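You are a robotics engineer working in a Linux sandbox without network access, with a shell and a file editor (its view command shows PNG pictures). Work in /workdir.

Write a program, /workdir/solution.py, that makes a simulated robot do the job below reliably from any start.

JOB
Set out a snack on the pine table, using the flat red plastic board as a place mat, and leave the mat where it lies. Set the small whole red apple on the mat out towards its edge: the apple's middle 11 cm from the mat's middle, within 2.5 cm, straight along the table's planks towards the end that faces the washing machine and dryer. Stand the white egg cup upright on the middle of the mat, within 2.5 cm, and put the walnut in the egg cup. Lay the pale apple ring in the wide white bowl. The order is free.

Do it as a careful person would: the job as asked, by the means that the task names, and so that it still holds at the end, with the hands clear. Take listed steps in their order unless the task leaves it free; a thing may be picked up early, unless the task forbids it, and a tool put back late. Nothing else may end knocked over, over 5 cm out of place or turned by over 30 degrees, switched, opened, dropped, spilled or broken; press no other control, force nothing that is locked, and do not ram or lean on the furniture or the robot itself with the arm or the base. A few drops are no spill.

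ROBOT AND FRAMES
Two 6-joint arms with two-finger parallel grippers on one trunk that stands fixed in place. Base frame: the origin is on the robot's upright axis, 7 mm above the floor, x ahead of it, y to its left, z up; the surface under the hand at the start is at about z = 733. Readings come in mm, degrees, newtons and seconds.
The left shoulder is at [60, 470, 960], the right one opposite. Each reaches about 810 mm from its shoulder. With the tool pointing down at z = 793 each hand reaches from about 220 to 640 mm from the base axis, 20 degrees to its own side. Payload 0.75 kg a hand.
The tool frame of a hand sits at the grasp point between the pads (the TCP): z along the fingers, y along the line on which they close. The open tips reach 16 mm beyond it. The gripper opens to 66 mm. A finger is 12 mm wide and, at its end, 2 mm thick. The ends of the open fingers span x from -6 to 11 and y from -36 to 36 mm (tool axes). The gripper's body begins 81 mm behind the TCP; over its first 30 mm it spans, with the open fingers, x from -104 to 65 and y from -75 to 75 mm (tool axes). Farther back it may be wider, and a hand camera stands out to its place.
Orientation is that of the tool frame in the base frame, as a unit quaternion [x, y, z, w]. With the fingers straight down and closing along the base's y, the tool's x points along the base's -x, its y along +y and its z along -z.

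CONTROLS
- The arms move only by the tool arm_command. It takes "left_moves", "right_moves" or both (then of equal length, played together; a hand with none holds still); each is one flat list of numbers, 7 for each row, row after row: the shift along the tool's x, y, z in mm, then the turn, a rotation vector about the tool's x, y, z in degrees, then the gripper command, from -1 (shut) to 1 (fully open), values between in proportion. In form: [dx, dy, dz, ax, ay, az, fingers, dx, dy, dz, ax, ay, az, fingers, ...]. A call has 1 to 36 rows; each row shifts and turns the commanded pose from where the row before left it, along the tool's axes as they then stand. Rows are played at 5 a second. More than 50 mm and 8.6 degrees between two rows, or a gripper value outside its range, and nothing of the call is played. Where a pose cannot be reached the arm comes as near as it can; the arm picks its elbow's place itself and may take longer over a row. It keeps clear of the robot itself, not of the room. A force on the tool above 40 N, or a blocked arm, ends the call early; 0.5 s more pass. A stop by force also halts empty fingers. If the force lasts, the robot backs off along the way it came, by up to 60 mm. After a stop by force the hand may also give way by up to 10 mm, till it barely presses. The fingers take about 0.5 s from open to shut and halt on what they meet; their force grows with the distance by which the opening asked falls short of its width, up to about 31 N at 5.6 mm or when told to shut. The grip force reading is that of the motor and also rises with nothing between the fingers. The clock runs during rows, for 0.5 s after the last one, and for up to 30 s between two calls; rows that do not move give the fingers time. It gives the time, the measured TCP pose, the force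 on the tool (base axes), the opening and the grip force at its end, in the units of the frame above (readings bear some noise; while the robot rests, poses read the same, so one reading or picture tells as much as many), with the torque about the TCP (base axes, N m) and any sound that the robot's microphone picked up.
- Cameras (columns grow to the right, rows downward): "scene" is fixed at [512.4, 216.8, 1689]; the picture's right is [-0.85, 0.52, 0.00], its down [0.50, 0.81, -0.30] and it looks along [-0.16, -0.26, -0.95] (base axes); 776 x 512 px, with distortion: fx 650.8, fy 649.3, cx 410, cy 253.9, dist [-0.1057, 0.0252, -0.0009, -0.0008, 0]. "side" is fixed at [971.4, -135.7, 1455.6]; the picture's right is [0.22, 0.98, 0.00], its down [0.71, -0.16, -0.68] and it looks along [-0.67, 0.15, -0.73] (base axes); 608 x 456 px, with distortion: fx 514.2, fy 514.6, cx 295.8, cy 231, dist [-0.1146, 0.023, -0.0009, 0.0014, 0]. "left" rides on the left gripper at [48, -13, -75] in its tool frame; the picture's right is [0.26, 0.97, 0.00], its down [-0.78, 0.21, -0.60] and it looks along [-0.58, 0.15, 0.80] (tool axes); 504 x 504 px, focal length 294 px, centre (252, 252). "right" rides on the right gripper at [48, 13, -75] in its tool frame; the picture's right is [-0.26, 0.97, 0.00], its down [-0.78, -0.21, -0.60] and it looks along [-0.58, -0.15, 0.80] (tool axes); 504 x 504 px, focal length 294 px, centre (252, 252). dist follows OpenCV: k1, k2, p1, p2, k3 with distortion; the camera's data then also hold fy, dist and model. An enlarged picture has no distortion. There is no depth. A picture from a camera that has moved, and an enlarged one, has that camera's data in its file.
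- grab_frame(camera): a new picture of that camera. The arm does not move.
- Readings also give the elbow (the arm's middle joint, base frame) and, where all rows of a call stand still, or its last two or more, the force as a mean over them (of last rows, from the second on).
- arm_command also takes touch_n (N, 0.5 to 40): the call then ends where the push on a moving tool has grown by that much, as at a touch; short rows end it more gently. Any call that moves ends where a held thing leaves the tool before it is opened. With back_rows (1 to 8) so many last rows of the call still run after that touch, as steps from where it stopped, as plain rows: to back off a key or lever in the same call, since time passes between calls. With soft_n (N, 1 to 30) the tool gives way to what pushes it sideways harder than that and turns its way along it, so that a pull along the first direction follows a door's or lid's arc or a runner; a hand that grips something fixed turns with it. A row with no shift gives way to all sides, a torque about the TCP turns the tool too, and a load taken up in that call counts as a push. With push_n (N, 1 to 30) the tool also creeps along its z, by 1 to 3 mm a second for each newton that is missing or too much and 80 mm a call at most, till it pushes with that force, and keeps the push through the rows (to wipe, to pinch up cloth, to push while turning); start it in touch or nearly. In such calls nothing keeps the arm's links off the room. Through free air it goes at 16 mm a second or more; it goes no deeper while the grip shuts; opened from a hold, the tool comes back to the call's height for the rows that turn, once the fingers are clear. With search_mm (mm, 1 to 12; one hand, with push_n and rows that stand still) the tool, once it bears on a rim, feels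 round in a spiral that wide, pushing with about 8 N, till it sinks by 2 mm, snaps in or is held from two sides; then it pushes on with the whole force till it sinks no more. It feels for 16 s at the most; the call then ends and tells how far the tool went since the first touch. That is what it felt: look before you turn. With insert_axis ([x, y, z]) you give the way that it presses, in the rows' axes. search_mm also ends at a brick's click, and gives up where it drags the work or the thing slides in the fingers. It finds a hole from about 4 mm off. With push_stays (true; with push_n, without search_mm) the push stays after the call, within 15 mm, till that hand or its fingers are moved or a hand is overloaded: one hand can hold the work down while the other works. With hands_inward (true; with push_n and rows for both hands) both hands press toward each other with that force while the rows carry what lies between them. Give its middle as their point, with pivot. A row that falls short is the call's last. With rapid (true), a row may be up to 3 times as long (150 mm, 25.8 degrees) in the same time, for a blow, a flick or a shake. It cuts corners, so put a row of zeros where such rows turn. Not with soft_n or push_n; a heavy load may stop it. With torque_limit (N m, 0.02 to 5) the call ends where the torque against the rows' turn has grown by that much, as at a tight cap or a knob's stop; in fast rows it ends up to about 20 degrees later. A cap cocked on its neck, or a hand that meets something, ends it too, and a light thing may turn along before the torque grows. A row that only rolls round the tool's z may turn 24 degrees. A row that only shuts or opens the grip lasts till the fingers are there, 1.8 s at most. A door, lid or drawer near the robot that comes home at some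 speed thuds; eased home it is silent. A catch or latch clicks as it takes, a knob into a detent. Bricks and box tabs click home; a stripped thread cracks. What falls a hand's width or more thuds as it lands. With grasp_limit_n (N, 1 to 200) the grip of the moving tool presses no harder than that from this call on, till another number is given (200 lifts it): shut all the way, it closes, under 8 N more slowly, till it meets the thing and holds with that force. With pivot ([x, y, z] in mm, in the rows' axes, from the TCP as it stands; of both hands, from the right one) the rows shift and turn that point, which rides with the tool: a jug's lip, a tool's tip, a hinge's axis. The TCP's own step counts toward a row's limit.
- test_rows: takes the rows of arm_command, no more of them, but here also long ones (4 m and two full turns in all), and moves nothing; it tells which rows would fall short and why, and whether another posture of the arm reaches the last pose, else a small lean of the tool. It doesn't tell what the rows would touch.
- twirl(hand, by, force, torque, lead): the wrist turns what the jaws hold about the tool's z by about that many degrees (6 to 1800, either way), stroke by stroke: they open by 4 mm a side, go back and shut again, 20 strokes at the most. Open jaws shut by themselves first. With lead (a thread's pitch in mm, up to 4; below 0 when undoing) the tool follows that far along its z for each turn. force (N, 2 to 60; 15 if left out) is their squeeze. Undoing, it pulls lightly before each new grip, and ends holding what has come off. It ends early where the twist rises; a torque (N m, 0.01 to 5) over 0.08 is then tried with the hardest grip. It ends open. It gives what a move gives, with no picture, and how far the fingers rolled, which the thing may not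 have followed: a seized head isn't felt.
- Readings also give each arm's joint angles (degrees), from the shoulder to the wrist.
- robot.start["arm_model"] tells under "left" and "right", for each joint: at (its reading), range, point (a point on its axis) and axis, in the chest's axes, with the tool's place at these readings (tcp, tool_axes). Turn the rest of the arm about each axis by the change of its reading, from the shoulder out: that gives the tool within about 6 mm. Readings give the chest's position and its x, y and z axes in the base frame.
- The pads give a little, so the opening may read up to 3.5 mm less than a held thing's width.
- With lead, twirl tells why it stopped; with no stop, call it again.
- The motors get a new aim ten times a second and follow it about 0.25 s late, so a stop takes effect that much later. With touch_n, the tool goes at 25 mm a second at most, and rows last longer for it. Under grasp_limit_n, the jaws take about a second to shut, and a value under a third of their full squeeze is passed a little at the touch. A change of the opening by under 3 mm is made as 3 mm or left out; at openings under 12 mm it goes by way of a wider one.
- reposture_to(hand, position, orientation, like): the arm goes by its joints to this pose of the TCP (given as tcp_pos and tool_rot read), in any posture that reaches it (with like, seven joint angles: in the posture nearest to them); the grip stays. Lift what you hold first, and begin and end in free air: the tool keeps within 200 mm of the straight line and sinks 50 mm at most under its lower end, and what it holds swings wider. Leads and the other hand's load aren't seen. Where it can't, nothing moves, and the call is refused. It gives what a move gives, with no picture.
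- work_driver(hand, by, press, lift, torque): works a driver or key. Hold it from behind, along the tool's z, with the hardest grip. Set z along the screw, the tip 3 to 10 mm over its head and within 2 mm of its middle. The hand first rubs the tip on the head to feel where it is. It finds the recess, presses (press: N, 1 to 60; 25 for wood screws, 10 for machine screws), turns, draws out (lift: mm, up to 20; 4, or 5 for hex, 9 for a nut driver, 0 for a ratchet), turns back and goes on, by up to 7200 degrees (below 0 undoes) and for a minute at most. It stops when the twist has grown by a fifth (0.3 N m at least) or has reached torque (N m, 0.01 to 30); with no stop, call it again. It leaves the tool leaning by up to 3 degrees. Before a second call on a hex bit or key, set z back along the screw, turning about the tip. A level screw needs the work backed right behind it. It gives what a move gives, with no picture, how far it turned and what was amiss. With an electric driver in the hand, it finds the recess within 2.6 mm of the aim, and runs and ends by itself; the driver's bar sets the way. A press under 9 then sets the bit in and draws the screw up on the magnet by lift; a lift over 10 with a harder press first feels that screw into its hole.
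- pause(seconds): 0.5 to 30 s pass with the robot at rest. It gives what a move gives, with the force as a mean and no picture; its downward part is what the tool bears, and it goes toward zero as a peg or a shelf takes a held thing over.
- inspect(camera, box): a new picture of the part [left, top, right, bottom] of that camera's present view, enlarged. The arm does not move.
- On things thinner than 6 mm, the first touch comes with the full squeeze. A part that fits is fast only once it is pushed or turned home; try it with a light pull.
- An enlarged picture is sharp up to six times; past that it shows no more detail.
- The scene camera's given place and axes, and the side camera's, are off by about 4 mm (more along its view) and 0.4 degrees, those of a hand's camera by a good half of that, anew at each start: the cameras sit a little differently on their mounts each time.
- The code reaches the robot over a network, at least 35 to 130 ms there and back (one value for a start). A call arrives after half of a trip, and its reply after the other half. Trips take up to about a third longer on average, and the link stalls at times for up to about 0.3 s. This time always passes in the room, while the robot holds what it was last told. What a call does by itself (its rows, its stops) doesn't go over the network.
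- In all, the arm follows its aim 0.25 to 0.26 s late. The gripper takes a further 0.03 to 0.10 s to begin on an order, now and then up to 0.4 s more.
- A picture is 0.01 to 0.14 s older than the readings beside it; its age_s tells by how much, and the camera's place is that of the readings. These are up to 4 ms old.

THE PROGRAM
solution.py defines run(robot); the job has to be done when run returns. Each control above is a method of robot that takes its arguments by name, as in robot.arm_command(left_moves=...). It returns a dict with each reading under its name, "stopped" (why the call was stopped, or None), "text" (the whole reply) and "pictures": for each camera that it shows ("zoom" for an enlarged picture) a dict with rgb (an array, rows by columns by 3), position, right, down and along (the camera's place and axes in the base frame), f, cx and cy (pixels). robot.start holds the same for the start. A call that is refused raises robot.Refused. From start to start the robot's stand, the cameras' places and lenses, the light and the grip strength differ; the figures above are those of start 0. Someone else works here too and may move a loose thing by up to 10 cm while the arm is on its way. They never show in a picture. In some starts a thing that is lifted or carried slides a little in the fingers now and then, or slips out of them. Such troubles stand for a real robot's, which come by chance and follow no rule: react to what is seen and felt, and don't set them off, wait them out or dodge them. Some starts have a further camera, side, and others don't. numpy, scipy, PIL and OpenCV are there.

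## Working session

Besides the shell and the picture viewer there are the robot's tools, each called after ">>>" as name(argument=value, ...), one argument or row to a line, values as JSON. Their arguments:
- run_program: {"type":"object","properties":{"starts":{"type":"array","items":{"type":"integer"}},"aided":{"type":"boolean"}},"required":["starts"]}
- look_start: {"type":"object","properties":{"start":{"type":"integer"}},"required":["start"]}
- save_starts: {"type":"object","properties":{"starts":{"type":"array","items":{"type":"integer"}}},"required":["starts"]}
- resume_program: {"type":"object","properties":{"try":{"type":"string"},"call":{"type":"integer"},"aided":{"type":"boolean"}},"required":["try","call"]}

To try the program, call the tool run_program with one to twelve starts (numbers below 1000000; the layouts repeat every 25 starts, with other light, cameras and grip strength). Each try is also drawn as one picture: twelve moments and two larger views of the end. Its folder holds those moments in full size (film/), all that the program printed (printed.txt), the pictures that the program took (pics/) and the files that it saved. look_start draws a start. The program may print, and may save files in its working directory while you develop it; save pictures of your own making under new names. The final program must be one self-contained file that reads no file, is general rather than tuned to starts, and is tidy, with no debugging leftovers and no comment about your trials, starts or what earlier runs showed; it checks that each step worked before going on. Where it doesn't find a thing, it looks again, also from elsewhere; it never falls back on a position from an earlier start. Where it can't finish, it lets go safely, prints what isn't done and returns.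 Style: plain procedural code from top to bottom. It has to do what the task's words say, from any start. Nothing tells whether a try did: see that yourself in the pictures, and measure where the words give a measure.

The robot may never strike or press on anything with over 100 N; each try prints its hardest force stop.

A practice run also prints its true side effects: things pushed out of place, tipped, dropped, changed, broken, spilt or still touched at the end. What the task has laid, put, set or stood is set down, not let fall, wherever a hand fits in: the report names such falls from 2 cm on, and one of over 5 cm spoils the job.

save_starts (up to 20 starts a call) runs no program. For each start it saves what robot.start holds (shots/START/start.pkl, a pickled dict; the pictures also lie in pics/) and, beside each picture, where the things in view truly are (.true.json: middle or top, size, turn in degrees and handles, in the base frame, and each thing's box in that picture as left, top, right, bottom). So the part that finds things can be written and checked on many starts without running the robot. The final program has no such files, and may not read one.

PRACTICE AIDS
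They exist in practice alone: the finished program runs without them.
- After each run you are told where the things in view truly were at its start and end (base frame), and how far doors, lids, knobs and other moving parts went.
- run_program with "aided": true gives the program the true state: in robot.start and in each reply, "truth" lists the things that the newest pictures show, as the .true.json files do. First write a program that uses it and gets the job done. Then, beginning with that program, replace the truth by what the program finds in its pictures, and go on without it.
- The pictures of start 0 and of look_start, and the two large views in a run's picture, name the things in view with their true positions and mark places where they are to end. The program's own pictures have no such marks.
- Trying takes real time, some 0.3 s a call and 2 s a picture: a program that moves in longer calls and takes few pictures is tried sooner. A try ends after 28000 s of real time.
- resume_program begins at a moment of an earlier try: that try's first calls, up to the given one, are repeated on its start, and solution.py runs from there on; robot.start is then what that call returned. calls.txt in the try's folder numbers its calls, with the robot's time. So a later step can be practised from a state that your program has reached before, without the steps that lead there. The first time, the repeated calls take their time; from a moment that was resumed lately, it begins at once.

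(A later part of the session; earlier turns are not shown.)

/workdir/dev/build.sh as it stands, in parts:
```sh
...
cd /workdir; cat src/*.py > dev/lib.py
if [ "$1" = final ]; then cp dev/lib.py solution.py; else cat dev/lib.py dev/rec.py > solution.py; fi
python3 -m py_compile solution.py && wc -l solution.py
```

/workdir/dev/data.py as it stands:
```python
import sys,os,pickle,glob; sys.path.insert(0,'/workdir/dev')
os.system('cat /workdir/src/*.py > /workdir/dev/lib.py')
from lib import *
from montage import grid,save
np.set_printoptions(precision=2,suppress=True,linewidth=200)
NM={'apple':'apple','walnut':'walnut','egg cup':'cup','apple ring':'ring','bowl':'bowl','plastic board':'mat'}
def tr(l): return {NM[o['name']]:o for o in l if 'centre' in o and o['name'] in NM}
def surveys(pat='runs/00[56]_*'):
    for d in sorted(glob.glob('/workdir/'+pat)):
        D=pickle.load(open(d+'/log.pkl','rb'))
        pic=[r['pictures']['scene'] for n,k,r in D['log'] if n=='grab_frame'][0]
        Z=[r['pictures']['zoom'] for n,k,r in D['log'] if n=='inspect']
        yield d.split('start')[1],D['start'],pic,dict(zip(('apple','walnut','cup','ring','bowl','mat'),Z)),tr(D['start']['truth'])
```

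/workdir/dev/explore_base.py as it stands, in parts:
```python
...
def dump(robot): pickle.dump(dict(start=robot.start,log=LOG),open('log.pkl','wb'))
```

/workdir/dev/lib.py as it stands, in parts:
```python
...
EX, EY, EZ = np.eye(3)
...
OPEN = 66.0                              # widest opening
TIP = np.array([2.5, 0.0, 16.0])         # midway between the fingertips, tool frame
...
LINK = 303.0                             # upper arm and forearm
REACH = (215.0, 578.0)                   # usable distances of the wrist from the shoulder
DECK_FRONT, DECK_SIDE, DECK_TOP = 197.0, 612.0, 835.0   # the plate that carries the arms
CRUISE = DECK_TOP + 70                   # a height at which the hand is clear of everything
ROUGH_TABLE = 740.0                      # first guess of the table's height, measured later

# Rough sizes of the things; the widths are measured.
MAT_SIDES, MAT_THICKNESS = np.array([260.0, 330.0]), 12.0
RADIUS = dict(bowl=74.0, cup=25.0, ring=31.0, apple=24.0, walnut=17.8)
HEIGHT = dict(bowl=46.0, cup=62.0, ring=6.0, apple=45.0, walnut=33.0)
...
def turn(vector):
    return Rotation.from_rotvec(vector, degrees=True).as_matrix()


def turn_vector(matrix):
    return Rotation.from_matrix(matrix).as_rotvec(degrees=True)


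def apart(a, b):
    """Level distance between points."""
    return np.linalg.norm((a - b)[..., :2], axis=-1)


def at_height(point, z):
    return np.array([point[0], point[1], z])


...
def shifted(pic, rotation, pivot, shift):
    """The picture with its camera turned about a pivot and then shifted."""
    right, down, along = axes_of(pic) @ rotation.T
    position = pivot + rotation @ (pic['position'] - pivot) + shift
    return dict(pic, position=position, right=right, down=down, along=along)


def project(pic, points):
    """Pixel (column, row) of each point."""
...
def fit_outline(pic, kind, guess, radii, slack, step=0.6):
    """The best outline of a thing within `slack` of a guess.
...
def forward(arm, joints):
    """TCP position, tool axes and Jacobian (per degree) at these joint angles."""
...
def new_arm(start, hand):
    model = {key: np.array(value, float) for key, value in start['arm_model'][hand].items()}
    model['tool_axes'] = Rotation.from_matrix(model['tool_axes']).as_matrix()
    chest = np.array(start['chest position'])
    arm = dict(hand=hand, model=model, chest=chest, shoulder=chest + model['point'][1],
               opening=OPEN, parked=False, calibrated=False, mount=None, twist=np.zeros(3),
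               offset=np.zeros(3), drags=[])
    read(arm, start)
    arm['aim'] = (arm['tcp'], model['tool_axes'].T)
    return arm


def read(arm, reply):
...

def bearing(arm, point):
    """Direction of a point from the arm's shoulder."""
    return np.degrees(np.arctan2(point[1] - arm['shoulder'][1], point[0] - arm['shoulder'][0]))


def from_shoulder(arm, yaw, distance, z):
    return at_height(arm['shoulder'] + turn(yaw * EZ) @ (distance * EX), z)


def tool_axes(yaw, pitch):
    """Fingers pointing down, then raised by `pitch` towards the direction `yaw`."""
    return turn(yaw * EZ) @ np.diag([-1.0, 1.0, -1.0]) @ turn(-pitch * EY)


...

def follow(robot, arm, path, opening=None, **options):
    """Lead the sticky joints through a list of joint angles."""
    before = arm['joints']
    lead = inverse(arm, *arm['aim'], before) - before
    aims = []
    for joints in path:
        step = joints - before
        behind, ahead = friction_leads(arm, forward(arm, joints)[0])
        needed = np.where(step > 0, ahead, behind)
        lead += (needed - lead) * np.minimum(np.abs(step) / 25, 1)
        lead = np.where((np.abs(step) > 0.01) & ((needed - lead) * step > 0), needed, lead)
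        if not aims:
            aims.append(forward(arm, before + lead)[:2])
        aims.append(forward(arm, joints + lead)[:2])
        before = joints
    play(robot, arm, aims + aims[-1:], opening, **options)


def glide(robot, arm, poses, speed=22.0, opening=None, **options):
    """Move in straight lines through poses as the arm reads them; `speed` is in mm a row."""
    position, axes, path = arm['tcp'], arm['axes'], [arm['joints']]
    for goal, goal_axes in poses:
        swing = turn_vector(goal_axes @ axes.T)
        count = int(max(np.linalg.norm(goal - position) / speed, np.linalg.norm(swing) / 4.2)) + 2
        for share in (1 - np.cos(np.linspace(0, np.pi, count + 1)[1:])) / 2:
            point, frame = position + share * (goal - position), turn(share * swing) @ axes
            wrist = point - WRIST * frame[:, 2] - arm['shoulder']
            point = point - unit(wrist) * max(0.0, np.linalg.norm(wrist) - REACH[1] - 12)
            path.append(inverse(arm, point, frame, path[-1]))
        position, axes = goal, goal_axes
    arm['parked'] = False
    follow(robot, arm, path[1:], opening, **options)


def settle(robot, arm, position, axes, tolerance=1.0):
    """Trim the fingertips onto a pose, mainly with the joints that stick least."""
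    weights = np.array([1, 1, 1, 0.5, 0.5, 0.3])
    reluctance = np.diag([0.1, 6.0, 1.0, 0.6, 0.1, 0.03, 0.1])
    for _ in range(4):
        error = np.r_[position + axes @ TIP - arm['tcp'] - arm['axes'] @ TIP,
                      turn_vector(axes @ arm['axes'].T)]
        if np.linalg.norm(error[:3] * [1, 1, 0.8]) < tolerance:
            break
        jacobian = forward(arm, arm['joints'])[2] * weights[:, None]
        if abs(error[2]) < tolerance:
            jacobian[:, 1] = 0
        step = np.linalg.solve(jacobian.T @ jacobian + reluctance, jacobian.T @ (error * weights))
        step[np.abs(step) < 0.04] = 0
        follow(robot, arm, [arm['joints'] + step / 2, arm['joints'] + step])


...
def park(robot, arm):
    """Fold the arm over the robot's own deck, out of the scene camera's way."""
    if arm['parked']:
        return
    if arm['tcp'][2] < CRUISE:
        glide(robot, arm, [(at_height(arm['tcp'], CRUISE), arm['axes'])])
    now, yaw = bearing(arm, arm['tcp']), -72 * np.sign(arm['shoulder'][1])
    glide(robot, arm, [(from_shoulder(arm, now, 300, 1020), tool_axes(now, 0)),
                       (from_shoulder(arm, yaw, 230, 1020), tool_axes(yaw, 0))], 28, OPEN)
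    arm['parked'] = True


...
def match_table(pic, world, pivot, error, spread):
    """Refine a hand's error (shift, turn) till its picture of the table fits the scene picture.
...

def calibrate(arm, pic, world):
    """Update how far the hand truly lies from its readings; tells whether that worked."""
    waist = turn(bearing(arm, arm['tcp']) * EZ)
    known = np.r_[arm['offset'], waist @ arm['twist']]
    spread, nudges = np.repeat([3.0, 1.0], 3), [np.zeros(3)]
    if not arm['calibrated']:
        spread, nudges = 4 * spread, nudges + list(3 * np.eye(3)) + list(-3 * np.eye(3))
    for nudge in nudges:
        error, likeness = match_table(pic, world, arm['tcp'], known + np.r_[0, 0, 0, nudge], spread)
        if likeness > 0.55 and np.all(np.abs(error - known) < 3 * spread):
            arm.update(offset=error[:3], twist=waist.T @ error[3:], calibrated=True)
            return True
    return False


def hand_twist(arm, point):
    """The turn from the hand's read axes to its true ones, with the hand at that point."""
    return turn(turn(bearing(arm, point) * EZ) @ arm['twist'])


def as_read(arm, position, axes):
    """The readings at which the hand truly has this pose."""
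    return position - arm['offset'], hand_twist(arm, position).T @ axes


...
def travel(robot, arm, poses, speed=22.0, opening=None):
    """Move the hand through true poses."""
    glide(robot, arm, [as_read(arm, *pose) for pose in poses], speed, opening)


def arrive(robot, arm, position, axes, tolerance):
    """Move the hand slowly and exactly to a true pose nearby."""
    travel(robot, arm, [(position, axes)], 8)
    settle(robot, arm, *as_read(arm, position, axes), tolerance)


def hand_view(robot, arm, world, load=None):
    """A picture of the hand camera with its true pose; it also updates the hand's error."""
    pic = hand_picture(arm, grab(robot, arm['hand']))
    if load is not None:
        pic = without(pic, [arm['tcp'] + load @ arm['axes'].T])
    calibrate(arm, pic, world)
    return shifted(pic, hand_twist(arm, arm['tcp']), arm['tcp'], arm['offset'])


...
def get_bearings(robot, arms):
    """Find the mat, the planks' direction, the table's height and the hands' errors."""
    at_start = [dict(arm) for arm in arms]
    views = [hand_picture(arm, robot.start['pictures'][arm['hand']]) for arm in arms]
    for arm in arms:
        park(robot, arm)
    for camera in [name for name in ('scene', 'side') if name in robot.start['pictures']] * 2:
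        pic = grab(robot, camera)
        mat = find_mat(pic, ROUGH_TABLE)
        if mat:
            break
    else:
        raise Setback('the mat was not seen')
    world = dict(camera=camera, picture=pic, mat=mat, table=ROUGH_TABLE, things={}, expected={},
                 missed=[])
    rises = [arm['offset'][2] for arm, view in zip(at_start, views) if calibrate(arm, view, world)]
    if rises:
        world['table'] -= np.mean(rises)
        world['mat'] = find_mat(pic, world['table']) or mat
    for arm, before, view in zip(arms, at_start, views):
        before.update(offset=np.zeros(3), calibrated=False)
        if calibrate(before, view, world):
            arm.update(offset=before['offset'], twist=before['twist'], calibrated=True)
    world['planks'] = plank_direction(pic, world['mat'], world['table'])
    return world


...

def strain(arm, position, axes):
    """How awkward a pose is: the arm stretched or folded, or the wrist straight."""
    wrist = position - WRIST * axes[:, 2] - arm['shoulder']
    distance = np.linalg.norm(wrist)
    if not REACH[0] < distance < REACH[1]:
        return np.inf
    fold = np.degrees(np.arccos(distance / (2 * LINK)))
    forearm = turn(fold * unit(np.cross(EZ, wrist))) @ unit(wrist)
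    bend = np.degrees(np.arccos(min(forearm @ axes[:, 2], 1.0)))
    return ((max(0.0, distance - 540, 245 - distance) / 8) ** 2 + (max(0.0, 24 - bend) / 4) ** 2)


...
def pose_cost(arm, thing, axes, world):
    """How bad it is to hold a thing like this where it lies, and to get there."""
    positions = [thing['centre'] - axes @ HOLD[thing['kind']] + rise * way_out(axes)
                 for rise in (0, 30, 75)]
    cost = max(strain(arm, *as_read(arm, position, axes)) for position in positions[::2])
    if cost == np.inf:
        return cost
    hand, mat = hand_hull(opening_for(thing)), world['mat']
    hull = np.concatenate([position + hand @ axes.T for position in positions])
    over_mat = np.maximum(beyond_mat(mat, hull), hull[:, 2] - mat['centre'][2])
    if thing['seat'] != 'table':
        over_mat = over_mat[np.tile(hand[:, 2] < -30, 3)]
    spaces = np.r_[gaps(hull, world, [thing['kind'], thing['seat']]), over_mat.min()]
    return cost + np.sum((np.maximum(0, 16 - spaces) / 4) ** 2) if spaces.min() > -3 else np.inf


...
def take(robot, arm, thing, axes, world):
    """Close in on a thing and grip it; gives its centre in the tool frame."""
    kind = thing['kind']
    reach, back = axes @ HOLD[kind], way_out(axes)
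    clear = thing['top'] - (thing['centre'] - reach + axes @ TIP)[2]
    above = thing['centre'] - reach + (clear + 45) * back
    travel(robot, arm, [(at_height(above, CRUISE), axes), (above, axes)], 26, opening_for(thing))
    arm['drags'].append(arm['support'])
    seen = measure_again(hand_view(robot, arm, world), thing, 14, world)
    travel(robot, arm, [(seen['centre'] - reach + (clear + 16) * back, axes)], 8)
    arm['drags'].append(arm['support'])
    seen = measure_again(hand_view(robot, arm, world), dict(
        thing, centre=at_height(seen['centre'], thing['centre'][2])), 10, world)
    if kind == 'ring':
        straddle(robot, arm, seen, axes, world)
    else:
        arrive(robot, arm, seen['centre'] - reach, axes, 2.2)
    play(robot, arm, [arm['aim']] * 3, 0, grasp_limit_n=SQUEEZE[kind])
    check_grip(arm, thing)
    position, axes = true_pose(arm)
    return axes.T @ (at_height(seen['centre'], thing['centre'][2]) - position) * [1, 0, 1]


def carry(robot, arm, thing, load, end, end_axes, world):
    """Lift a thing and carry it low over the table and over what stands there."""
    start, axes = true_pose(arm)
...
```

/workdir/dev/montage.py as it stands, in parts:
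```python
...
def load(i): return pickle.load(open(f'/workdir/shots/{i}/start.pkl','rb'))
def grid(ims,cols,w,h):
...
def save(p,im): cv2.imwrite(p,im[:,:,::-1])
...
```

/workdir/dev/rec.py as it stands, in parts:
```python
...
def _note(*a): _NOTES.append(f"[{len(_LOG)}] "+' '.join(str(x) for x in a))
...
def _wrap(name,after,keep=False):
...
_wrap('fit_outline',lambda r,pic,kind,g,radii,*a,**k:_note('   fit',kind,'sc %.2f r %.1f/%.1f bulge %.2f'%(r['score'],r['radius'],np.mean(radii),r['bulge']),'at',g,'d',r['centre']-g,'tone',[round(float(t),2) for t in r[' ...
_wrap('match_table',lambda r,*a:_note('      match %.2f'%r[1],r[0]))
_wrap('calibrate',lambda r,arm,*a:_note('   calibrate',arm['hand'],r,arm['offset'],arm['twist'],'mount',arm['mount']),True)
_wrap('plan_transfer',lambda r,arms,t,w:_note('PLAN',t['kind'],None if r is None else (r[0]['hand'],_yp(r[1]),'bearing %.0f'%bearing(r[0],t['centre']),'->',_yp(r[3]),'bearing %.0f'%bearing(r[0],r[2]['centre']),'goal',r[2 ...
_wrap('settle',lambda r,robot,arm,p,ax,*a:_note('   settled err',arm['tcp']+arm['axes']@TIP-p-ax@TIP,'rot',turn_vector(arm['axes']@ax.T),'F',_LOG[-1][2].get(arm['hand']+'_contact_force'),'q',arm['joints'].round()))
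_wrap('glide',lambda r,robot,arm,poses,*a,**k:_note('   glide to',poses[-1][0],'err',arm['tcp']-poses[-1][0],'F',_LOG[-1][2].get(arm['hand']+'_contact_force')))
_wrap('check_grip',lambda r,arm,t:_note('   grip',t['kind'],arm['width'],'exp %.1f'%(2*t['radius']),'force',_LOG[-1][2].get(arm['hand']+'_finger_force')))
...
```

View /workdir/dev/v.png

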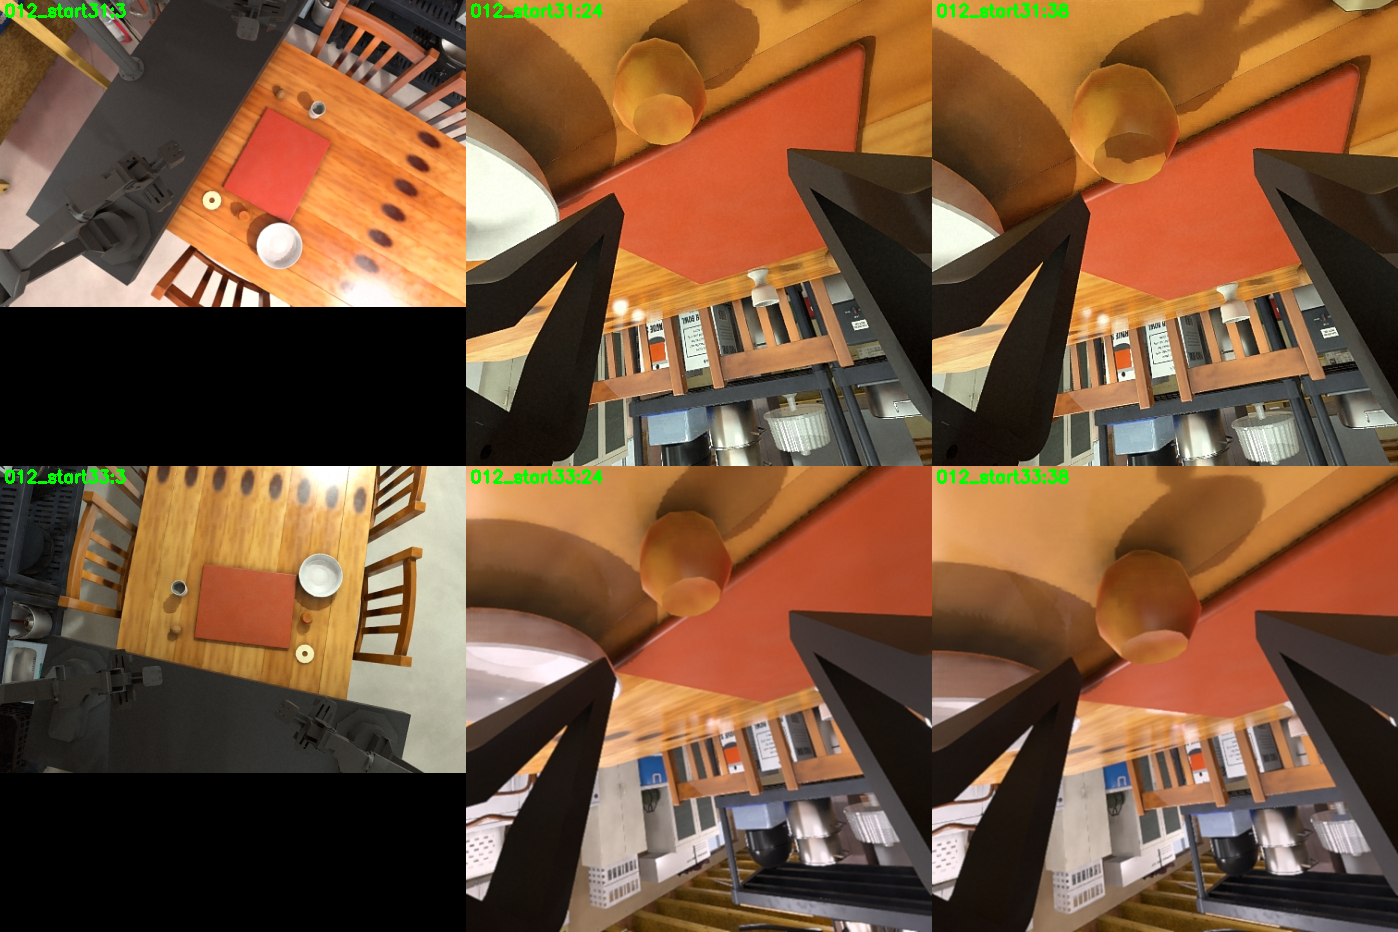

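```bash
cd /workdir && cat dev/logs.py; cat > dev/t1.py <<'EOF'
import sys,pickle; sys.path.insert(0,'/workdir/dev')
from lib import *
np.set_printoptions(precision=1,suppress=True,linewidth=200)
from montage import *
ims=[]
for run in ('012_start31','012_start33'):
    D=pickle.load(open('/workdir/runs/'+run+'/log.pkl','rb'))
    for fn,n,a in D['calls']:
        if fn=='fit_outline' and n in (24,36,38):
            r=fit_outline(a[0],a[1],a[2],np.linspace(19,30,23),35)
            print(run,n,'%.2f'%r['score'],r['centre']-a[2],r['radius'],a[3].mean(), 'dist',np.linalg.norm(a[2]-a[0]['position']))
            im=a[0]['rgb'].copy(); 
            p=project(a[0],a[2]); cv2.circle(im,tuple(int(v) for v in p),4,(0,0,255),-1)
            w=[c[2][2] for c in D['calls'] if c[0]=='calibrate' and c[1]==n][0]
            m=w['mat']; cs=[m['centre']+np.r_[(np.array(s)*m['half'])@m['axes'],0] for s in ((1,1),(1,-1),(-1,-1),(-1,1),(1,1))]
            pts=np.concatenate([np.linspace(cs[i],cs[i+1],60) for i in range(4)])
            for q in project(a[0],pts):
                if abs(q).max()<2000: cv2.circle(im,tuple(int(v) for v in q),1,(0,0,255),-1)
            if n!=36: ims.append((run,im))
save('/workdir/dev/v.png',grid(ims,4,350,350))
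EOF
python3 dev/t1.py
```

```text
import sys,pickle,glob; sys.path.insert(0,'/workdir/dev')
from data import *
def logs(*pats):
    for pat in pats:
        for d in sorted(glob.glob('/workdir/runs/'+pat)):
            try: yield d.split('/')[-1],pickle.load(open(d+'/log.pkl','rb'))
            except FileNotFoundError: pass
def truth_at(D,i):
    T=tr(D['start'].get('truth') or [])
    for n,k,r in D['log'][:i]: T.update(tr(r.get('truth') or []))
    return T
012_start31 24 0.54 [13.1 -7.3 -1.4] 24.37144247227962 23.461764671395574 dist 162.74061363009525
012_start31 36 0.53 [13.7 -7.4 -1.4] 24.362563296959433 23.448693200964637 dist 163.6217704928676
012_start31 38 0.49 [12.5 -7.1 -1.6] 24.708006050686716 23.448693200964637 dist 134.32168662144207
012_start33 24 0.50 [ 6.2  8.7 10.6] 23.635739734054727 23.05605459663865 dist 152.73141596193574
012_start33 36 0.50 [ 6.2  8.7 10.6] 23.609689443164054 23.037684664382688 dist 154.1993341992066
012_start33 38 0.54 [ 6.4  7.  11.7] 23.49404145697724 23.037684664382688 dist 126.20195390791585
```

View /workdir/dev/v.png

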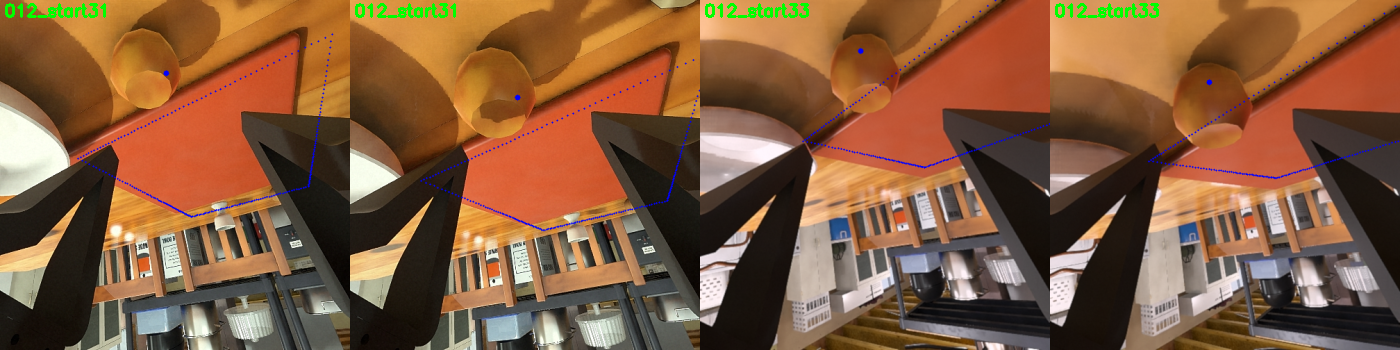

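```bash
cd /workdir && nproc && cat > dev/t2.py <<'EOF'
import sys,pickle,glob,time; sys.path.insert(0,'/workdir/dev')
from lib import *
from multiprocessing import Pool
np.set_printoptions(precision=1,suppress=True,linewidth=200)
cv2.setNumThreads(1)
def f(d):
    D=pickle.load(open(d+'/log.pkl','rb')); out=[]
    for fn,n,a in D['calls']:
        if fn!='calibrate' or n<=3: continue
        arm,pic,world=a
        waist = turn(bearing(arm, arm['tcp']) * EZ)
        known = np.r_[arm['offset'], waist @ arm['twist']]
        t=time.process_time()
        e,l=match_table(pic,world,arm['tcp'],known,np.repeat([3.,1.],3))
        t=time.process_time()-t
        if l>0.55: out.append(None); continue
        res=[match_table(pic,world,arm['tcp'],known+np.r_[0,0,0,nd],np.repeat([6.,3.],3)) for nd in [np.zeros(3)]+list(3*np.eye(3))+list(-3*np.eye(3))]
        b=max(res,key=lambda r:r[1])
        out.append(f"{d[-7:]} {n} w{arm['width']:.0f} p{np.degrees(np.arcsin(-arm['axes'][2,0])):.0f} {l:.2f} {e-known} | "+' '.join('%d'%(100*r[1]) for r in res)+f" {b[0]-known}")
    return out
with Pool(4) as p:
    R=sum(p.map(f,sorted(glob.glob('/workdir/runs/012_*'))),[])
print(len(R),sum(r is not None for r in R)); print('\n'.join(r for r in R if r))
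EOF
ls runs | tail -15; OMP_NUM_THREADS=1 python3 dev/t2.py
```

```text
2
010_start4
010_start7
011_start7
012_start27
012_start28
012_start30
012_start31
012_start33
012_start35
012_start36
012_start38
012_start50
012_start59
012_start64
012_start7
147 48
start27 26 w66 p31 0.54 [-0.8  0.3  0.4  0.  -0.3  0.2] | 55 54 54 56 55 55 53 [-1.5  0.5  0.5 -0.  -0.7  0.8]
start27 31 w45 p31 0.17 [-0.2 -2.8 -0.8 -0.3  0.  -0.4] | 28 28 25 21 27 27 30 [-0.4 -2.  -1.6 -0.6 -0.1 -3.1]
start27 100 w49 p21 0.00 [0. 0. 0. 0. 0. 0.] | 0 20 0 37 0 0 0 [-2.5  0.5  0.8 -1.1  0.1  0.5]
start27 124 w34 p21 0.00 [0. 0. 0. 0. 0. 0.] | 0 42 0 44 0 0 0 [-1.1  0.3 -1.4 -0.6  0.5  0.3]
start28 24 w66 p35 0.43 [ 1.6  1.5  0.9  0.3 -0.8 -0.4] | 48 48 43 48 48 48 47 [ 1.2  2.8 -0.5  0.7 -1.7  0.1]
start28 26 w66 p35 0.42 [ 1.4  1.   1.6  0.2 -0.6 -0.1] | 48 47 39 47 49 49 47 [-1.   2.7  1.1  0.2 -2.6 -0.7]
start28 33 w44 p36 0.38 [-0.2 -1.5 -0.2 -0.2 -0.2 -0.4] | 41 41 0 39 39 41 43 [-1.3  0.4 -1.1 -0.1 -1.3 -2.3]
start28 92 w47 p13 0.41 [-0.6 -0.  -0.3 -0.2  0.1 -0.1] | 42 38 44 42 44 40 0 [ 0.7  1.5 -1.4 -1.9  0.8  0.2]
start28 120 w33 p14 0.00 [0. 0. 0. 0. 0. 0.] | 0 52 0 57 0 0 0 [-0.7 -0.6 -0.2 -0.6 -0.3  0.7]
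start30 26 w66 p6 0.00 [0. 0. 0. 0. 0. 0.] | 0 0 0 0 0 0 0 [0. 0. 0. 0. 0. 0.]
start30 93 w46 p12 0.52 [-0.4  0.4 -0.2  0.1  0.   0.4] | 50 49 50 50 51 50 50 [-0.9  0.3  0.5 -0.4 -0.1  0.6]
start31 24 w66 p29 -0.02 [-0.8  2.5  0.6  0.2  0.3 -0.1] | 69 70 69 70 -9 8 12 [-6.   5.8  1.5  2.4  2.5  3.5]
start31 36 w66 p29 -0.02 [-0.8  2.6  0.5  0.2  0.4 -0.1] | 71 71 71 72 -9 9 12 [-6.2  5.7  1.8  2.2  2.5  3.5]
start31 38 w66 p29 -0.09 [-0.9  1.  -0.1  0.2  0.3 -0.2] | 36 65 44 66 -4 -7 20 [-6.3  5.3  2.2  2.8  2.9  3.4]
start31 45 w46 p27 0.00 [0. 0. 0. 0. 0. 0.] | 0 0 0 0 0 29 0 [-1.5  1.4 -2.2  0.5 -2.3  1. ]
start31 121 w47 p15 0.00 [0. 0. 0. 0. 0. 0.] | 0 55 56 56 0 0 0 [-2.   0.7  0.9 -0.5 -0.1  0.8]
start31 154 w34 p14 0.00 [0. 0. 0. 0. 0. 0.] | 0 0 0 0 0 0 0 [0. 0. 0. 0. 0. 0.]
start33 24 w66 p39 0.03 [ 0.6 -1.2 -0.7 -0.2 -0.2  0. ] | 16 1 43 15 38 11 18 [-2.7 -3.1 -3.1 -1.2  3.8 -0.5]
start33 36 w66 p40 0.07 [ 0.7 -1.6 -1.  -0.4 -0.1 -0.2] | 17 -2 43 18 37 11 25 [-2.5 -2.9 -3.1 -1.4  3.8 -0.6]
start33 38 w66 p40 0.20 [ 0.7 -1.4 -1.3 -0.2 -0.2 -0.1] | 23 19 34 18 28 18 27 [-1.4 -3.5 -4.2  0.1  3.  -0.9]
start33 44 w42 p37 -0.05 [-0.1  1.8  0.   0.2 -0.   0.3] | 15 15 9 19 -6 2 3 [-1.5  2.6 -0.6  0.2 -0.2  4.3]
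start33 111 w47 p16 0.47 [-0.6 -0.3  0.3 -0.4 -0.1 -0.2] | 47 43 48 48 0 0 0 [ 0.2  1.1  1.9 -1.2  1.  -0.4]
start33 144 w35 p21 0.00 [0. 0. 0. 0. 0. 0.] | 0 0 0 0 0 0 0 [0. 0. 0. 0. 0. 0.]
start35 26 w66 p-0 0.00 [0. 0. 0. 0. 0. 0.] | 0 0 0 0 0 0 0 [0. 0. 0. 0. 0. 0.]
start35 31 w48 p-1 0.00 [0. 0. 0. 0. 0. 0.] | 0 0 0 0 0 0 0 [0. 0. 0. 0. 0. 0.]
start35 82 w66 p3 0.00 [0. 0. 0. 0. 0. 0.] | 0 0 79 0 0 0 0 [ 1.2 -0.6  0.7 -0.1  0.8  0.5]
start35 88 w46 p5 0.39 [ 0.4 -1.3 -0.5 -0.2  0.2 -0.5] | 38 38 38 38 37 37 38 [ 1.7 -1.   1.   0.1  1.1 -0.7]
start35 114 w34 p-0 0.48 [ 0.3  0.3  0.  -0.   0.  -0. ] | 48 48 49 48 47 46 47 [ 1.9 -0.2  1.2  0.2  0.8  0.2]
start36 24 w66 p41 0.11 [-1.9  1.   0.3  0.3  0.5  0.3] | 61 60 60 61 60 10 29 [-6.2  1.6 -0.2  1.1  2.7  1.5]
start36 26 w66 p41 0.02 [-0.9  0.7  0.4  0.2  0.2  0.1] | 48 35 51 49 29 6 20 [-5.9  1.8 -0.   1.1  2.9  1.4]
start36 31 w47 p39 0.06 [-0.4  2.6 -0.6  0.  -0.1  0.6] | 21 13 22 21 16 7 8 [-0.8  4.8 -1.1 -0.1  2.2  0.9]
start36 94 w48 p12 0.54 [-0.4  0.  -0.3 -0.   0.2 -0.1] | 53 51 54 54 54 53 52 [ 0.2  1.3 -0.4 -0.8  0.7 -0.1]
start38 73 w59 p21 0.00 [0. 0. 0. 0. 0. 0.] | 0 0 0 0 0 0 0 [0. 0. 0. 0. 0. 0.]
start50 24 w66 p40 0.43 [-0.  -1.2 -2.2 -0.6  0.4 -0.4] | 55 10 44 56 56 54 46 [-2.2 -0.3 -2.3 -2.5 -0.7 -0.5]
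start50 26 w66 p40 0.35 [-1.2 -0.9 -1.7 -0.2  0.5 -0.2] | 44 17 37 46 51 29 35 [-3.5 -0.5 -2.  -2.5 -0.5 -0.6]
start50 31 w42 p40 0.17 [-0.5  0.2  0.  -0.2 -0.1  0.1] | 20 12 16 19 23 20 15 [-2.3  2.5  0.1 -3.  -1.   0.5]
start50 54 w66 p5 0.51 [-1.1  0.3 -0.3 -0.  -0.1 -0. ] | 51 50 49 51 51 51 50 [-1.9  0.8 -1.1 -0.4 -1.  -0.1]
start50 95 w46 p15 0.41 [-0.2  1.4 -0.3  0.3  0.1  0.3] | 40 38 38 41 38 21 38 [-1.5  0.4 -0.5  0.3 -0.2  1. ]
start50 120 w34 p15 0.53 [-0.   0.9 -0.1  0.2  0.1  0.6] | 53 52 53 52 53 51 53 [-0.5  0.2 -0.3 -0.1  0.2  1.2]
start59 99 w46 p14 0.46 [-0.5  1.7  0.2  0.3 -0.1  0.9] | 45 45 45 45 45 45 45 [-0.4  2.3 -0.4  0.5 -0.1  0.9]
start64 69 w59 p-12 0.00 [0. 0. 0. 0. 0. 0.] | 0 0 0 0 0 0 0 [0. 0. 0. 0. 0. 0.]
start64 96 w46 p38 -0.10 [-0.7 -0.7  0.1 -0.2 -0.  -0.1] | 2 0 4 2 6 0 6 [-1.6 -1.7 -0.1 -1.7  0.1 -4. ]
_start7 24 w66 p24 0.47 [-0.3 -2.2 -1.6 -0.5  0.3 -0.4] | 50 47 49 51 50 51 49 [ 0.  -3.7 -1.5 -1.   0.2 -0. ]
_start7 26 w66 p24 0.36 [-0.3 -2.  -1.9 -0.4  0.3 -0.3] | 43 26 36 47 43 47 37 [-2.4 -3.3 -2.6 -1.3 -1.2 -0.3]
_start7 31 w46 p24 0.00 [0. 0. 0. 0. 0. 0.] | 0 0 0 0 0 0 0 [0. 0. 0. 0. 0. 0.]
_start7 96 w47 p21 0.43 [-1.1  0.5 -0.4 -0.   0.  -0.2] | 42 40 41 42 0 0 0 [-1.9  1.4 -0.8 -0.2 -0.  -0.5]
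_start7 120 w57 p-3 0.52 [-0.7  0.6  0.1 -0.1  0.  -0.6] | 52 47 44 51 50 50 52 [-0.7  1.2  0.4 -0.4  0.3 -0.8]
_start7 145 w37 p21 0.00 [0. 0. 0. 0. 0. 0.] | 0 47 48 45 0 0 0 [ 0.6  0.5  0.7 -0.3  1.5 -0.5]
```

```bash
cd /workdir && cat > dev/t3.py <<'EOF'
import sys,pickle,glob,time,os; sys.path.insert(0,'/workdir/dev')
from lib import *
from multiprocessing import Pool
cv2.setNumThreads(1)
def f(d):
    if not os.path.exists(d+'/log.pkl'): return []
    D=pickle.load(open(d+'/log.pkl','rb')); out=[]
    C=[c for c in D.get('calls',[]) if c[0]=='calibrate']
    for fn,n,a in C[2:]:
        arm,pic,world=a
        waist = turn(bearing(arm, arm['tcp']) * EZ)
        known = np.r_[arm['offset'], waist @ arm['twist']]
        sp=np.repeat([12.,4.],3)
        try: b=match_table(pic,world,arm['tcp'],known,sp)
        except Exception as e: print(d,e); break
        if b[1]<0.5:
            b=max([match_table(pic,world,arm['tcp'],known+np.r_[0,0,0,nd],sp) for nd in list(3*np.eye(3))+list(-3*np.eye(3))],key=lambda r:r[1])
        out.append(dict(run=d.split('/')[-1],n=n,arm=arm,err=b[0],like=b[1],cam=world['picture']['position']))
    return out
with Pool(2) as p:
    R=sum(p.map(f,sorted(glob.glob('/workdir/runs/01[0-2]_*'))),[])
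pickle.dump(R,open('dev/cal.pkl','wb')); print(len(R),sum(r['like']>.55 for r in R))
EOF
time OMP_NUM_THREADS=1 python3 dev/t3.py; python3 -c "
import pickle,numpy as np
R=pickle.load(open('dev/cal.pkl','rb')); m=R[0]['arm']['model']; print(m['axis'],m['point'],m['range'])"
```

```text
282 204
[[ 0.      0.     -1.    ]
 [ 0.7841  0.6206  0.    ]
 [ 0.      0.      0.    ]
 [ 0.7841  0.6206  0.    ]
 [-0.6204  0.7839  0.0259]
 [ 0.7842  0.6205  0.0018]
 [ 0.006  -0.0105  0.9999]] [[ 60.  470.  -48.1]
 [ 60.  470.    0. ]
 [ 60.  470.    0. ]
 [144.9 362.7 273.6]
 [269.  206.  268.4]
 [331.  127.6 265.8]
 [330.4 128.7 161. ]] [[-175.  175.]
 [-104.   70.]
 [   0.    0.]
 [   2.  178.]
 [-175.  175.]
 [-105.  126.]
 [-175.  175.]]
real	0m53.187s
user	1m35.283s
sys	0m5.630s
```

```bash
cd /workdir && cat > dev/t4.py <<'EOF'
import sys,pickle,itertools; sys.path.insert(0,'/workdir/dev')
from lib import *
from scipy.optimize import minimize
np.set_printoptions(precision=2,suppress=True,linewidth=200)
R=[r for r in pickle.load(open('dev/cal.pkl','rb')) if r['like']>.5]
G={}
for r in R: G.setdefault((r['run'],r['arm']['hand']),[]).append(r)
def H(r):
    arm=r['arm']; J=forward(arm,arm['joints'])[2]
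    Z=np.zeros((3,3)); I=np.eye(3); A=arm['axes']
    sc=np.radians(np.cross(I,arm['tcp']*[1,1,0]+[0,0,740]-r['cam'])).T
    load=apart(arm['tcp'],arm['shoulder'])/500
    return np.c_[J,np.r_[A,Z],np.r_[Z,A],np.r_[I,Z],np.r_[sc,I],J[:,1]*load]
for r in R: r['H']=H(r)
def PN(p):
    p=np.exp(p)
    s=np.r_[p[0],p[1],0,p[2],p[3],p[4],p[5],[p[6]]*3,[p[7]]*3,[p[8]]*3,[p[9]]*3,p[10]]
    return np.diag(s**2),np.diag(np.repeat([p[11],p[12]],3)**2),np.diag(np.repeat([p[13],p[14]],3)**2)
def run(p,out=None):
    P0,N,N0=PN(p); nll=0
    for k,g in G.items():
        x=np.zeros(len(P0)); P=P0
        for i,r in enumerate(g):
            h=r['H']; S=h@P@h.T+(N if r['n']>3 else N0); v=r['err']-h@x
            nll+=v@np.linalg.solve(S,v)+np.linalg.slogdet(S)[1]
            if out is not None and i and r['n']-g[i-1]['n']>3:
                a=g[i-1]; W=turn((bearing(r['arm'],r['arm']['tcp'])-bearing(a['arm'],a['arm']['tcp']))*EZ)
                out.append((k,r['n'],i,v,r['err']-np.r_[a['err'][:3],W@a['err'][3:]]))
            K=P@h.T@np.linalg.inv(S); x=x+K@v; P=P-K@h@P
    return nll
p0=np.log([.5,.5,.5,2,2,2,2,.3,4,.4,.3,1.5,.6,2,.5])
res=minimize(run,p0,method='L-BFGS-B',options=dict(maxiter=40)); print(np.exp(res.x))
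o=[]; run(res.x,o)
for name,sel in (('first',lambda i:i==1),('later',lambda i:i>1)):
  for j in (3,4):
    v=np.array([x[j] for x in o if sel(x[2])]); print(name,len(v),'kalman' if j==3 else 'present',np.sqrt((v**2).mean(0)),np.abs(v).max(0))
for x in o:
    if np.linalg.norm(x[4][3:])>2.8 or np.linalg.norm(x[3][3:])>2.8: print(x)
EOF
time OMP_NUM_THREADS=1 python3 dev/t4.py
```

```text
[0.5  0.2  0.27 1.64 1.41 2.03 1.46 0.3  4.78 0.14 0.   0.9  0.28 1.74 0.29]
first 30 kalman [2.05 2.49 1.79 0.48 0.35 0.34] [4.99 5.16 4.48 1.14 0.76 0.74]
first 30 present [2.89 3.31 1.99 0.87 0.97 0.98] [8.33 7.27 4.63 2.45 2.82 2.96]
later 92 kalman [1.6  1.87 1.21 0.41 0.38 0.3 ] [5.23 5.16 3.58 1.39 1.62 0.91]
later 92 present [2.35 2.7  1.96 0.68 0.58 0.72] [10.21  7.83  5.56  2.82  2.17  2.59]
(('012_start28', 'right'), 26, 1, array([-3.  ,  0.  , -0.94, -0.23, -0.67, -0.09]), array([-1.4 ,  3.64,  0.86,  0.1 , -2.82, -0.9 ]))
(('012_start31', 'right'), 24, 1, array([ 4.8 ,  0.88,  4.48, -0.39,  0.42, -0.1 ]), array([-8.32,  7.27,  1.85,  1.97,  2.01,  2.96]))
(('012_start33', 'right'), 24, 1, array([-3.54,  3.9 , -0.14, -1.14, -0.07, -0.69]), array([-7.73, -3.06, -4.41, -2.45,  1.48, -0.54]))
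(('012_start33', 'right'), 65, 3, array([ 0.88, -3.71, -0.05, -0.21,  0.13,  0.51]), array([ 6.97,  2.2 ,  4.27,  2.82, -0.42,  2.25]))
(('012_start38', 'left'), 96, 6, array([-1.21, -0.39, -2.58,  0.46,  0.02, -0.26]), array([ 1.58, -5.69, -3.55, -0.78, -0.73, -2.59]))
real	0m5.285s
user	0m5.053s
sys	0m0.060s
```

```bash
cd /workdir && cp -r src dev/src_012 && python3 - <<'EOF'
import re
def sub(f,a,b,n=1):
    s=open('src/'+f).read(); assert s.count(a)>=1,(f,a); 
    if n==1: assert s.count(a)==1,(f,a)
    open('src/'+f,'w').write(s.replace(a,b))
sub('0_head.py',"""ROUGH_TABLE = 740.0                      # first guess of the table's height, measured later
""","""ROUGH_TABLE = 740.0                      # first guess of the table's height, measured later
# Likely sizes of the faults that put a hand off its readings: the seven joints' zeros, then a
# shift and a turn of the hand camera's mount, then the same for the fixed camera.
FAULTS = np.r_[0.5, 0.25, 0.0, 0.3, 1.7, 1.5, 2.0, np.repeat([1.5, 0.3, 5.0, 0.2], 3)]
""")
sub('4_arm.py',"""               opening=OPEN, parked=False, calibrated=False, mount=None, twist=np.zeros(3),
               offset=np.zeros(3), drags=[])""","""               opening=OPEN, parked=False, mount=None, drags=[],
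               faults=np.zeros(len(FAULTS)), covariance=np.diag(FAULTS ** 2))""")
sub('4_arm.py','''def bearing(arm, point):''','''def fault_effects(arm, joints):
    """The shift and the turn of the hand that each of the FAULTS causes in this posture."""
    _, axes, jacobian = forward(arm, joints)
    return np.c_[jacobian, np.kron(np.eye(2), axes), np.eye(6)]


def hand_error(arm, joints):
    """The shift and the rotation from the hand's read pose to its true one."""
    error = fault_effects(arm, joints) @ arm['faults']
    return error[:3], turn(error[3:])


def true_pose(arm):
    shift, rotation = hand_error(arm, arm['joints'])
    return arm['tcp'] + shift, rotation @ arm['axes']


def bearing(arm, point):''')
sub('4_arm.py','''def glide(robot, arm, poses, speed=22.0, opening=None, **options):
    """Move in straight lines through poses as the arm reads them; `speed` is in mm a row."""
    position, axes, path = arm['tcp'], arm['axes'], [arm['joints']]
''','''def travel(robot, arm, poses, speed, opening=None):
    """Move the hand in straight lines through true poses; `speed` is in mm a row."""
    position, axes = true_pose(arm)
    path = [arm['joints']]
''')
sub('4_arm.py','''            point, frame = position + share * (goal - position), turn(share * swing) @ axes
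''','''            shift, rotation = hand_error(arm, path[-1])
            point = position + share * (goal - position) - shift
            frame = rotation.T @ turn(share * swing) @ axes
''')
sub('4_arm.py',"    follow(robot, arm, path[1:], opening, **options)","    follow(robot, arm, path[1:], opening)")
sub('4_arm.py',"def follow(robot, arm, path, opening=None, **options):","def follow(robot, arm, path, opening=None):")
sub('4_arm.py',"aims + aims[-1:], opening, **options)","aims + aims[-1:], opening)")
sub('4_arm.py','''def settle(robot, arm, position, axes, tolerance=1.0):
    """Trim the fingertips onto a pose, mainly with the joints that stick least."""
''','''def arrive(robot, arm, position, axes, tolerance):
    """Go slowly to a pose nearby and trim the fingertips, mainly by the joints that stick least."""
    travel(robot, arm, [(position, axes)], 8)
''')
sub('4_arm.py','''        error = np.r_[position + axes @ TIP - arm['tcp'] - arm['axes'] @ TIP,
                      turn_vector(axes @ arm['axes'].T)]
''','''        tcp, now = true_pose(arm)
        error = np.r_[position + axes @ TIP - tcp - now @ TIP, turn_vector(axes @ now.T)]
''')
sub('4_arm.py','''    if arm['tcp'][2] < CRUISE:
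        glide(robot, arm, [(at_height(arm['tcp'], CRUISE), arm['axes'])])
    now, yaw = bearing(arm, arm['tcp']), -72 * np.sign(arm['shoulder'][1])
    glide(robot, arm, [(from_shoulder(arm, now, 300, 1020), tool_axes(now, 0)),
                       (from_shoulder''','''    position, axes = true_pose(arm)
    if position[2] < CRUISE:
        travel(robot, arm, [(at_height(position, CRUISE), axes)], 22)
    now, yaw = bearing(arm, position), -72 * np.sign(arm['shoulder'][1])
    travel(robot, arm, [(from_shoulder(arm, now, 300, 1020), tool_axes(now, 0)),
                        (from_shoulder''')
s=open('src/5_eye.py').read()
a=s.index('def calibrate('); b=s.index('def hand_view(')
s=s[:a]+'''def calibrate(arm, pic, world):
    """Update the arm's faults from a hand picture (a Kalman filter); tells whether that worked."""
    effects, play_size = fault_effects(arm, arm['joints']), np.repeat([0.9, 0.25], 3)
    covariance = arm['covariance'] + np.diag(np.r_[np.zeros(len(FAULTS) - 6), play_size] ** 2)
    variance = effects @ covariance @ effects.T + np.diag((0.6 * play_size) ** 2)
    expected, spread = effects @ arm['faults'], 2.3 * np.sqrt(np.diag(variance))
    nudges = [sign * 3 * np.eye(6)[i] for sign in (1, -1) for i in (3, 4, 5) if spread[i] > 2]
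    for nudge in [0] + nudges:
        error, likeness = match_table(pic, world, arm['tcp'], expected + nudge, spread)
        if likeness > 0.52 and np.all(np.abs(error - expected) < 2.5 * spread):
            gain = covariance @ effects.T @ np.linalg.inv(variance)
            arm.update(faults=arm['faults'] + gain @ (error - expected),
                       covariance=covariance - gain @ effects @ covariance)
            return True
    return False


'''+s[b:]
s=s.replace('''    return shifted(pic, hand_twist(arm, arm['tcp']), arm['tcp'], arm['offset'])''','''    shift, rotation = hand_error(arm, arm['joints'])
    return shifted(pic, rotation, arm['tcp'], shift)''')
open('src/5_eye.py','w').write(s)
sub('6_survey.py','''    rises = [arm['offset'][2] for arm, view in zip(at_start, views) if calibrate(arm, view, world)]
''','''    rises = [hand_error(arm, arm['joints'])[0][2]
             for arm, view in zip(map(dict, at_start), views) if calibrate(arm, view, world)]
''')
sub('6_survey.py','''        before.update(offset=np.zeros(3), calibrated=False)
        if calibrate(before, view, world):
            arm.update(offset=before['offset'], twist=before['twist'], calibrated=True)
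''','''        calibrate(before, view, world)
        arm.update(faults=before['faults'], covariance=before['covariance'])
''')
sub('7_plan.py',"strain(arm, *as_read(arm, position, axes))","strain(arm, position, axes)")
s=open('dev/rec.py').read()
s=s.replace("arm['offset'],arm['twist'],'mount'","fault_effects(arm,arm['joints'])@arm['faults'],'q',arm['faults'][:7],'mount'")
s=s.replace("_wrap('match_table',lambda r,*a:_note('      match %.2f'%r[1],r[0]))","_wrap('match_table',lambda r,*a:_note('      match %.2f'%r[1],r[0]-a[3],'spread',a[4]))")
s=s.replace("_wrap('settle',","_wrap('arrive',").replace("arm['tcp']+arm['axes']@TIP-p-ax@TIP,'rot',turn_vector(arm['axes']@ax.T)","true_pose(arm)[0]+true_pose(arm)[1]@TIP-p-ax@TIP,'rot',turn_vector(true_pose(arm)[1]@ax.T)")
s=s.replace("_wrap('glide',","_wrap('travel',").replace("'err',arm['tcp']-poses","'err',true_pose(arm)[0]-poses")
open('dev/rec.py','w').write(s)
EOF
grep -n -E "glide|settle|as_read|hand_twist|'offset'|'twist'|calibrated" src/*.py; dev/build.sh; python3 -m pyflakes dev/lib.py 2>&1 | head
```

```text
1161 solution.py
python3.13: No module named pyflakes
```

>>> run_program(
  starts=[31,33],
  aided=true,
)

```text
start 31: the program ran to its end; ended at 203 s after 143 calls; force stops 0; side effects: none; picture: runs/013_start31/film.png
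truly, at the start (base frame, mm): apple middle [378.0, -227.0, 768.0], turned -88.0 degrees; plastic board middle [390.0, -16.0, 752.0], turned -88.0 degrees; egg cup middle [411.0, 215.0, 777.0], turned -88.0 degrees; walnut middle [271.0, 210.0, 763.0], turned -88.0 degrees; egg cup top [411.0, 215.0, 778.0], turned -88.0 degrees; apple ring middle [258.0, -241.0, 749.0], turned -88.0 degrees; white bowl top [529.0, -251.0, 753.0], turned -88.0 degrees; bowl middle [529.0, -251.0, 770.0], turned -88.0 degrees
truly, at the end (base frame, mm): apple middle [495.0, -16.0, 780.0], turned -121.0 degrees; plastic board middle [390.0, -16.0, 752.0], turned -88.0 degrees; egg cup middle [391.0, -19.0, 789.0], turned -106.0 degrees; walnut middle [392.0, -20.0, 808.0], turned -73.0 degrees; egg cup top [391.0, -19.0, 790.0], turned -106.0 degrees; apple ring middle [527.0, -250.0, 756.0], turned -87.0 degrees; white bowl top [529.0, -250.0, 753.0], turned -88.0 degrees

start 33: the program ran to its end; ended at 197 s after 138 calls; force stops 0; side effects: none; picture: runs/013_start33/film.png
truly, at the start (base frame, mm): apple middle [418.0, -214.0, 758.0], turned -84.0 degrees; plastic board middle [417.0, -3.0, 743.0], turned -84.0 degrees; egg cup middle [423.0, 229.0, 768.0], turned -84.0 degrees; walnut middle [284.0, 215.0, 753.0], turned -84.0 degrees; egg cup top [423.0, 229.0, 768.0], turned -84.0 degrees; apple ring middle [299.0, -236.0, 740.0], turned -84.0 degrees; white bowl top [570.0, -229.0, 744.0], turned -84.0 degrees; bowl middle [570.0, -229.0, 760.0], turned -84.0 degrees
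truly, at the end (base frame, mm): apple middle [519.0, 6.0, 770.0], turned -114.0 degrees; plastic board middle [417.0, -3.0, 743.0], turned -84.0 degrees; egg cup middle [416.0, -3.0, 780.0], turned -103.0 degrees; walnut middle [417.0, -4.0, 798.0], turned -90.0 degrees; egg cup top [416.0, -3.0, 780.0], turned -103.0 degrees; apple ring middle [569.0, -228.0, 747.0], turned -105.0 degrees; white bowl top [570.0, -230.0, 744.0], turned -84.0 degrees
```

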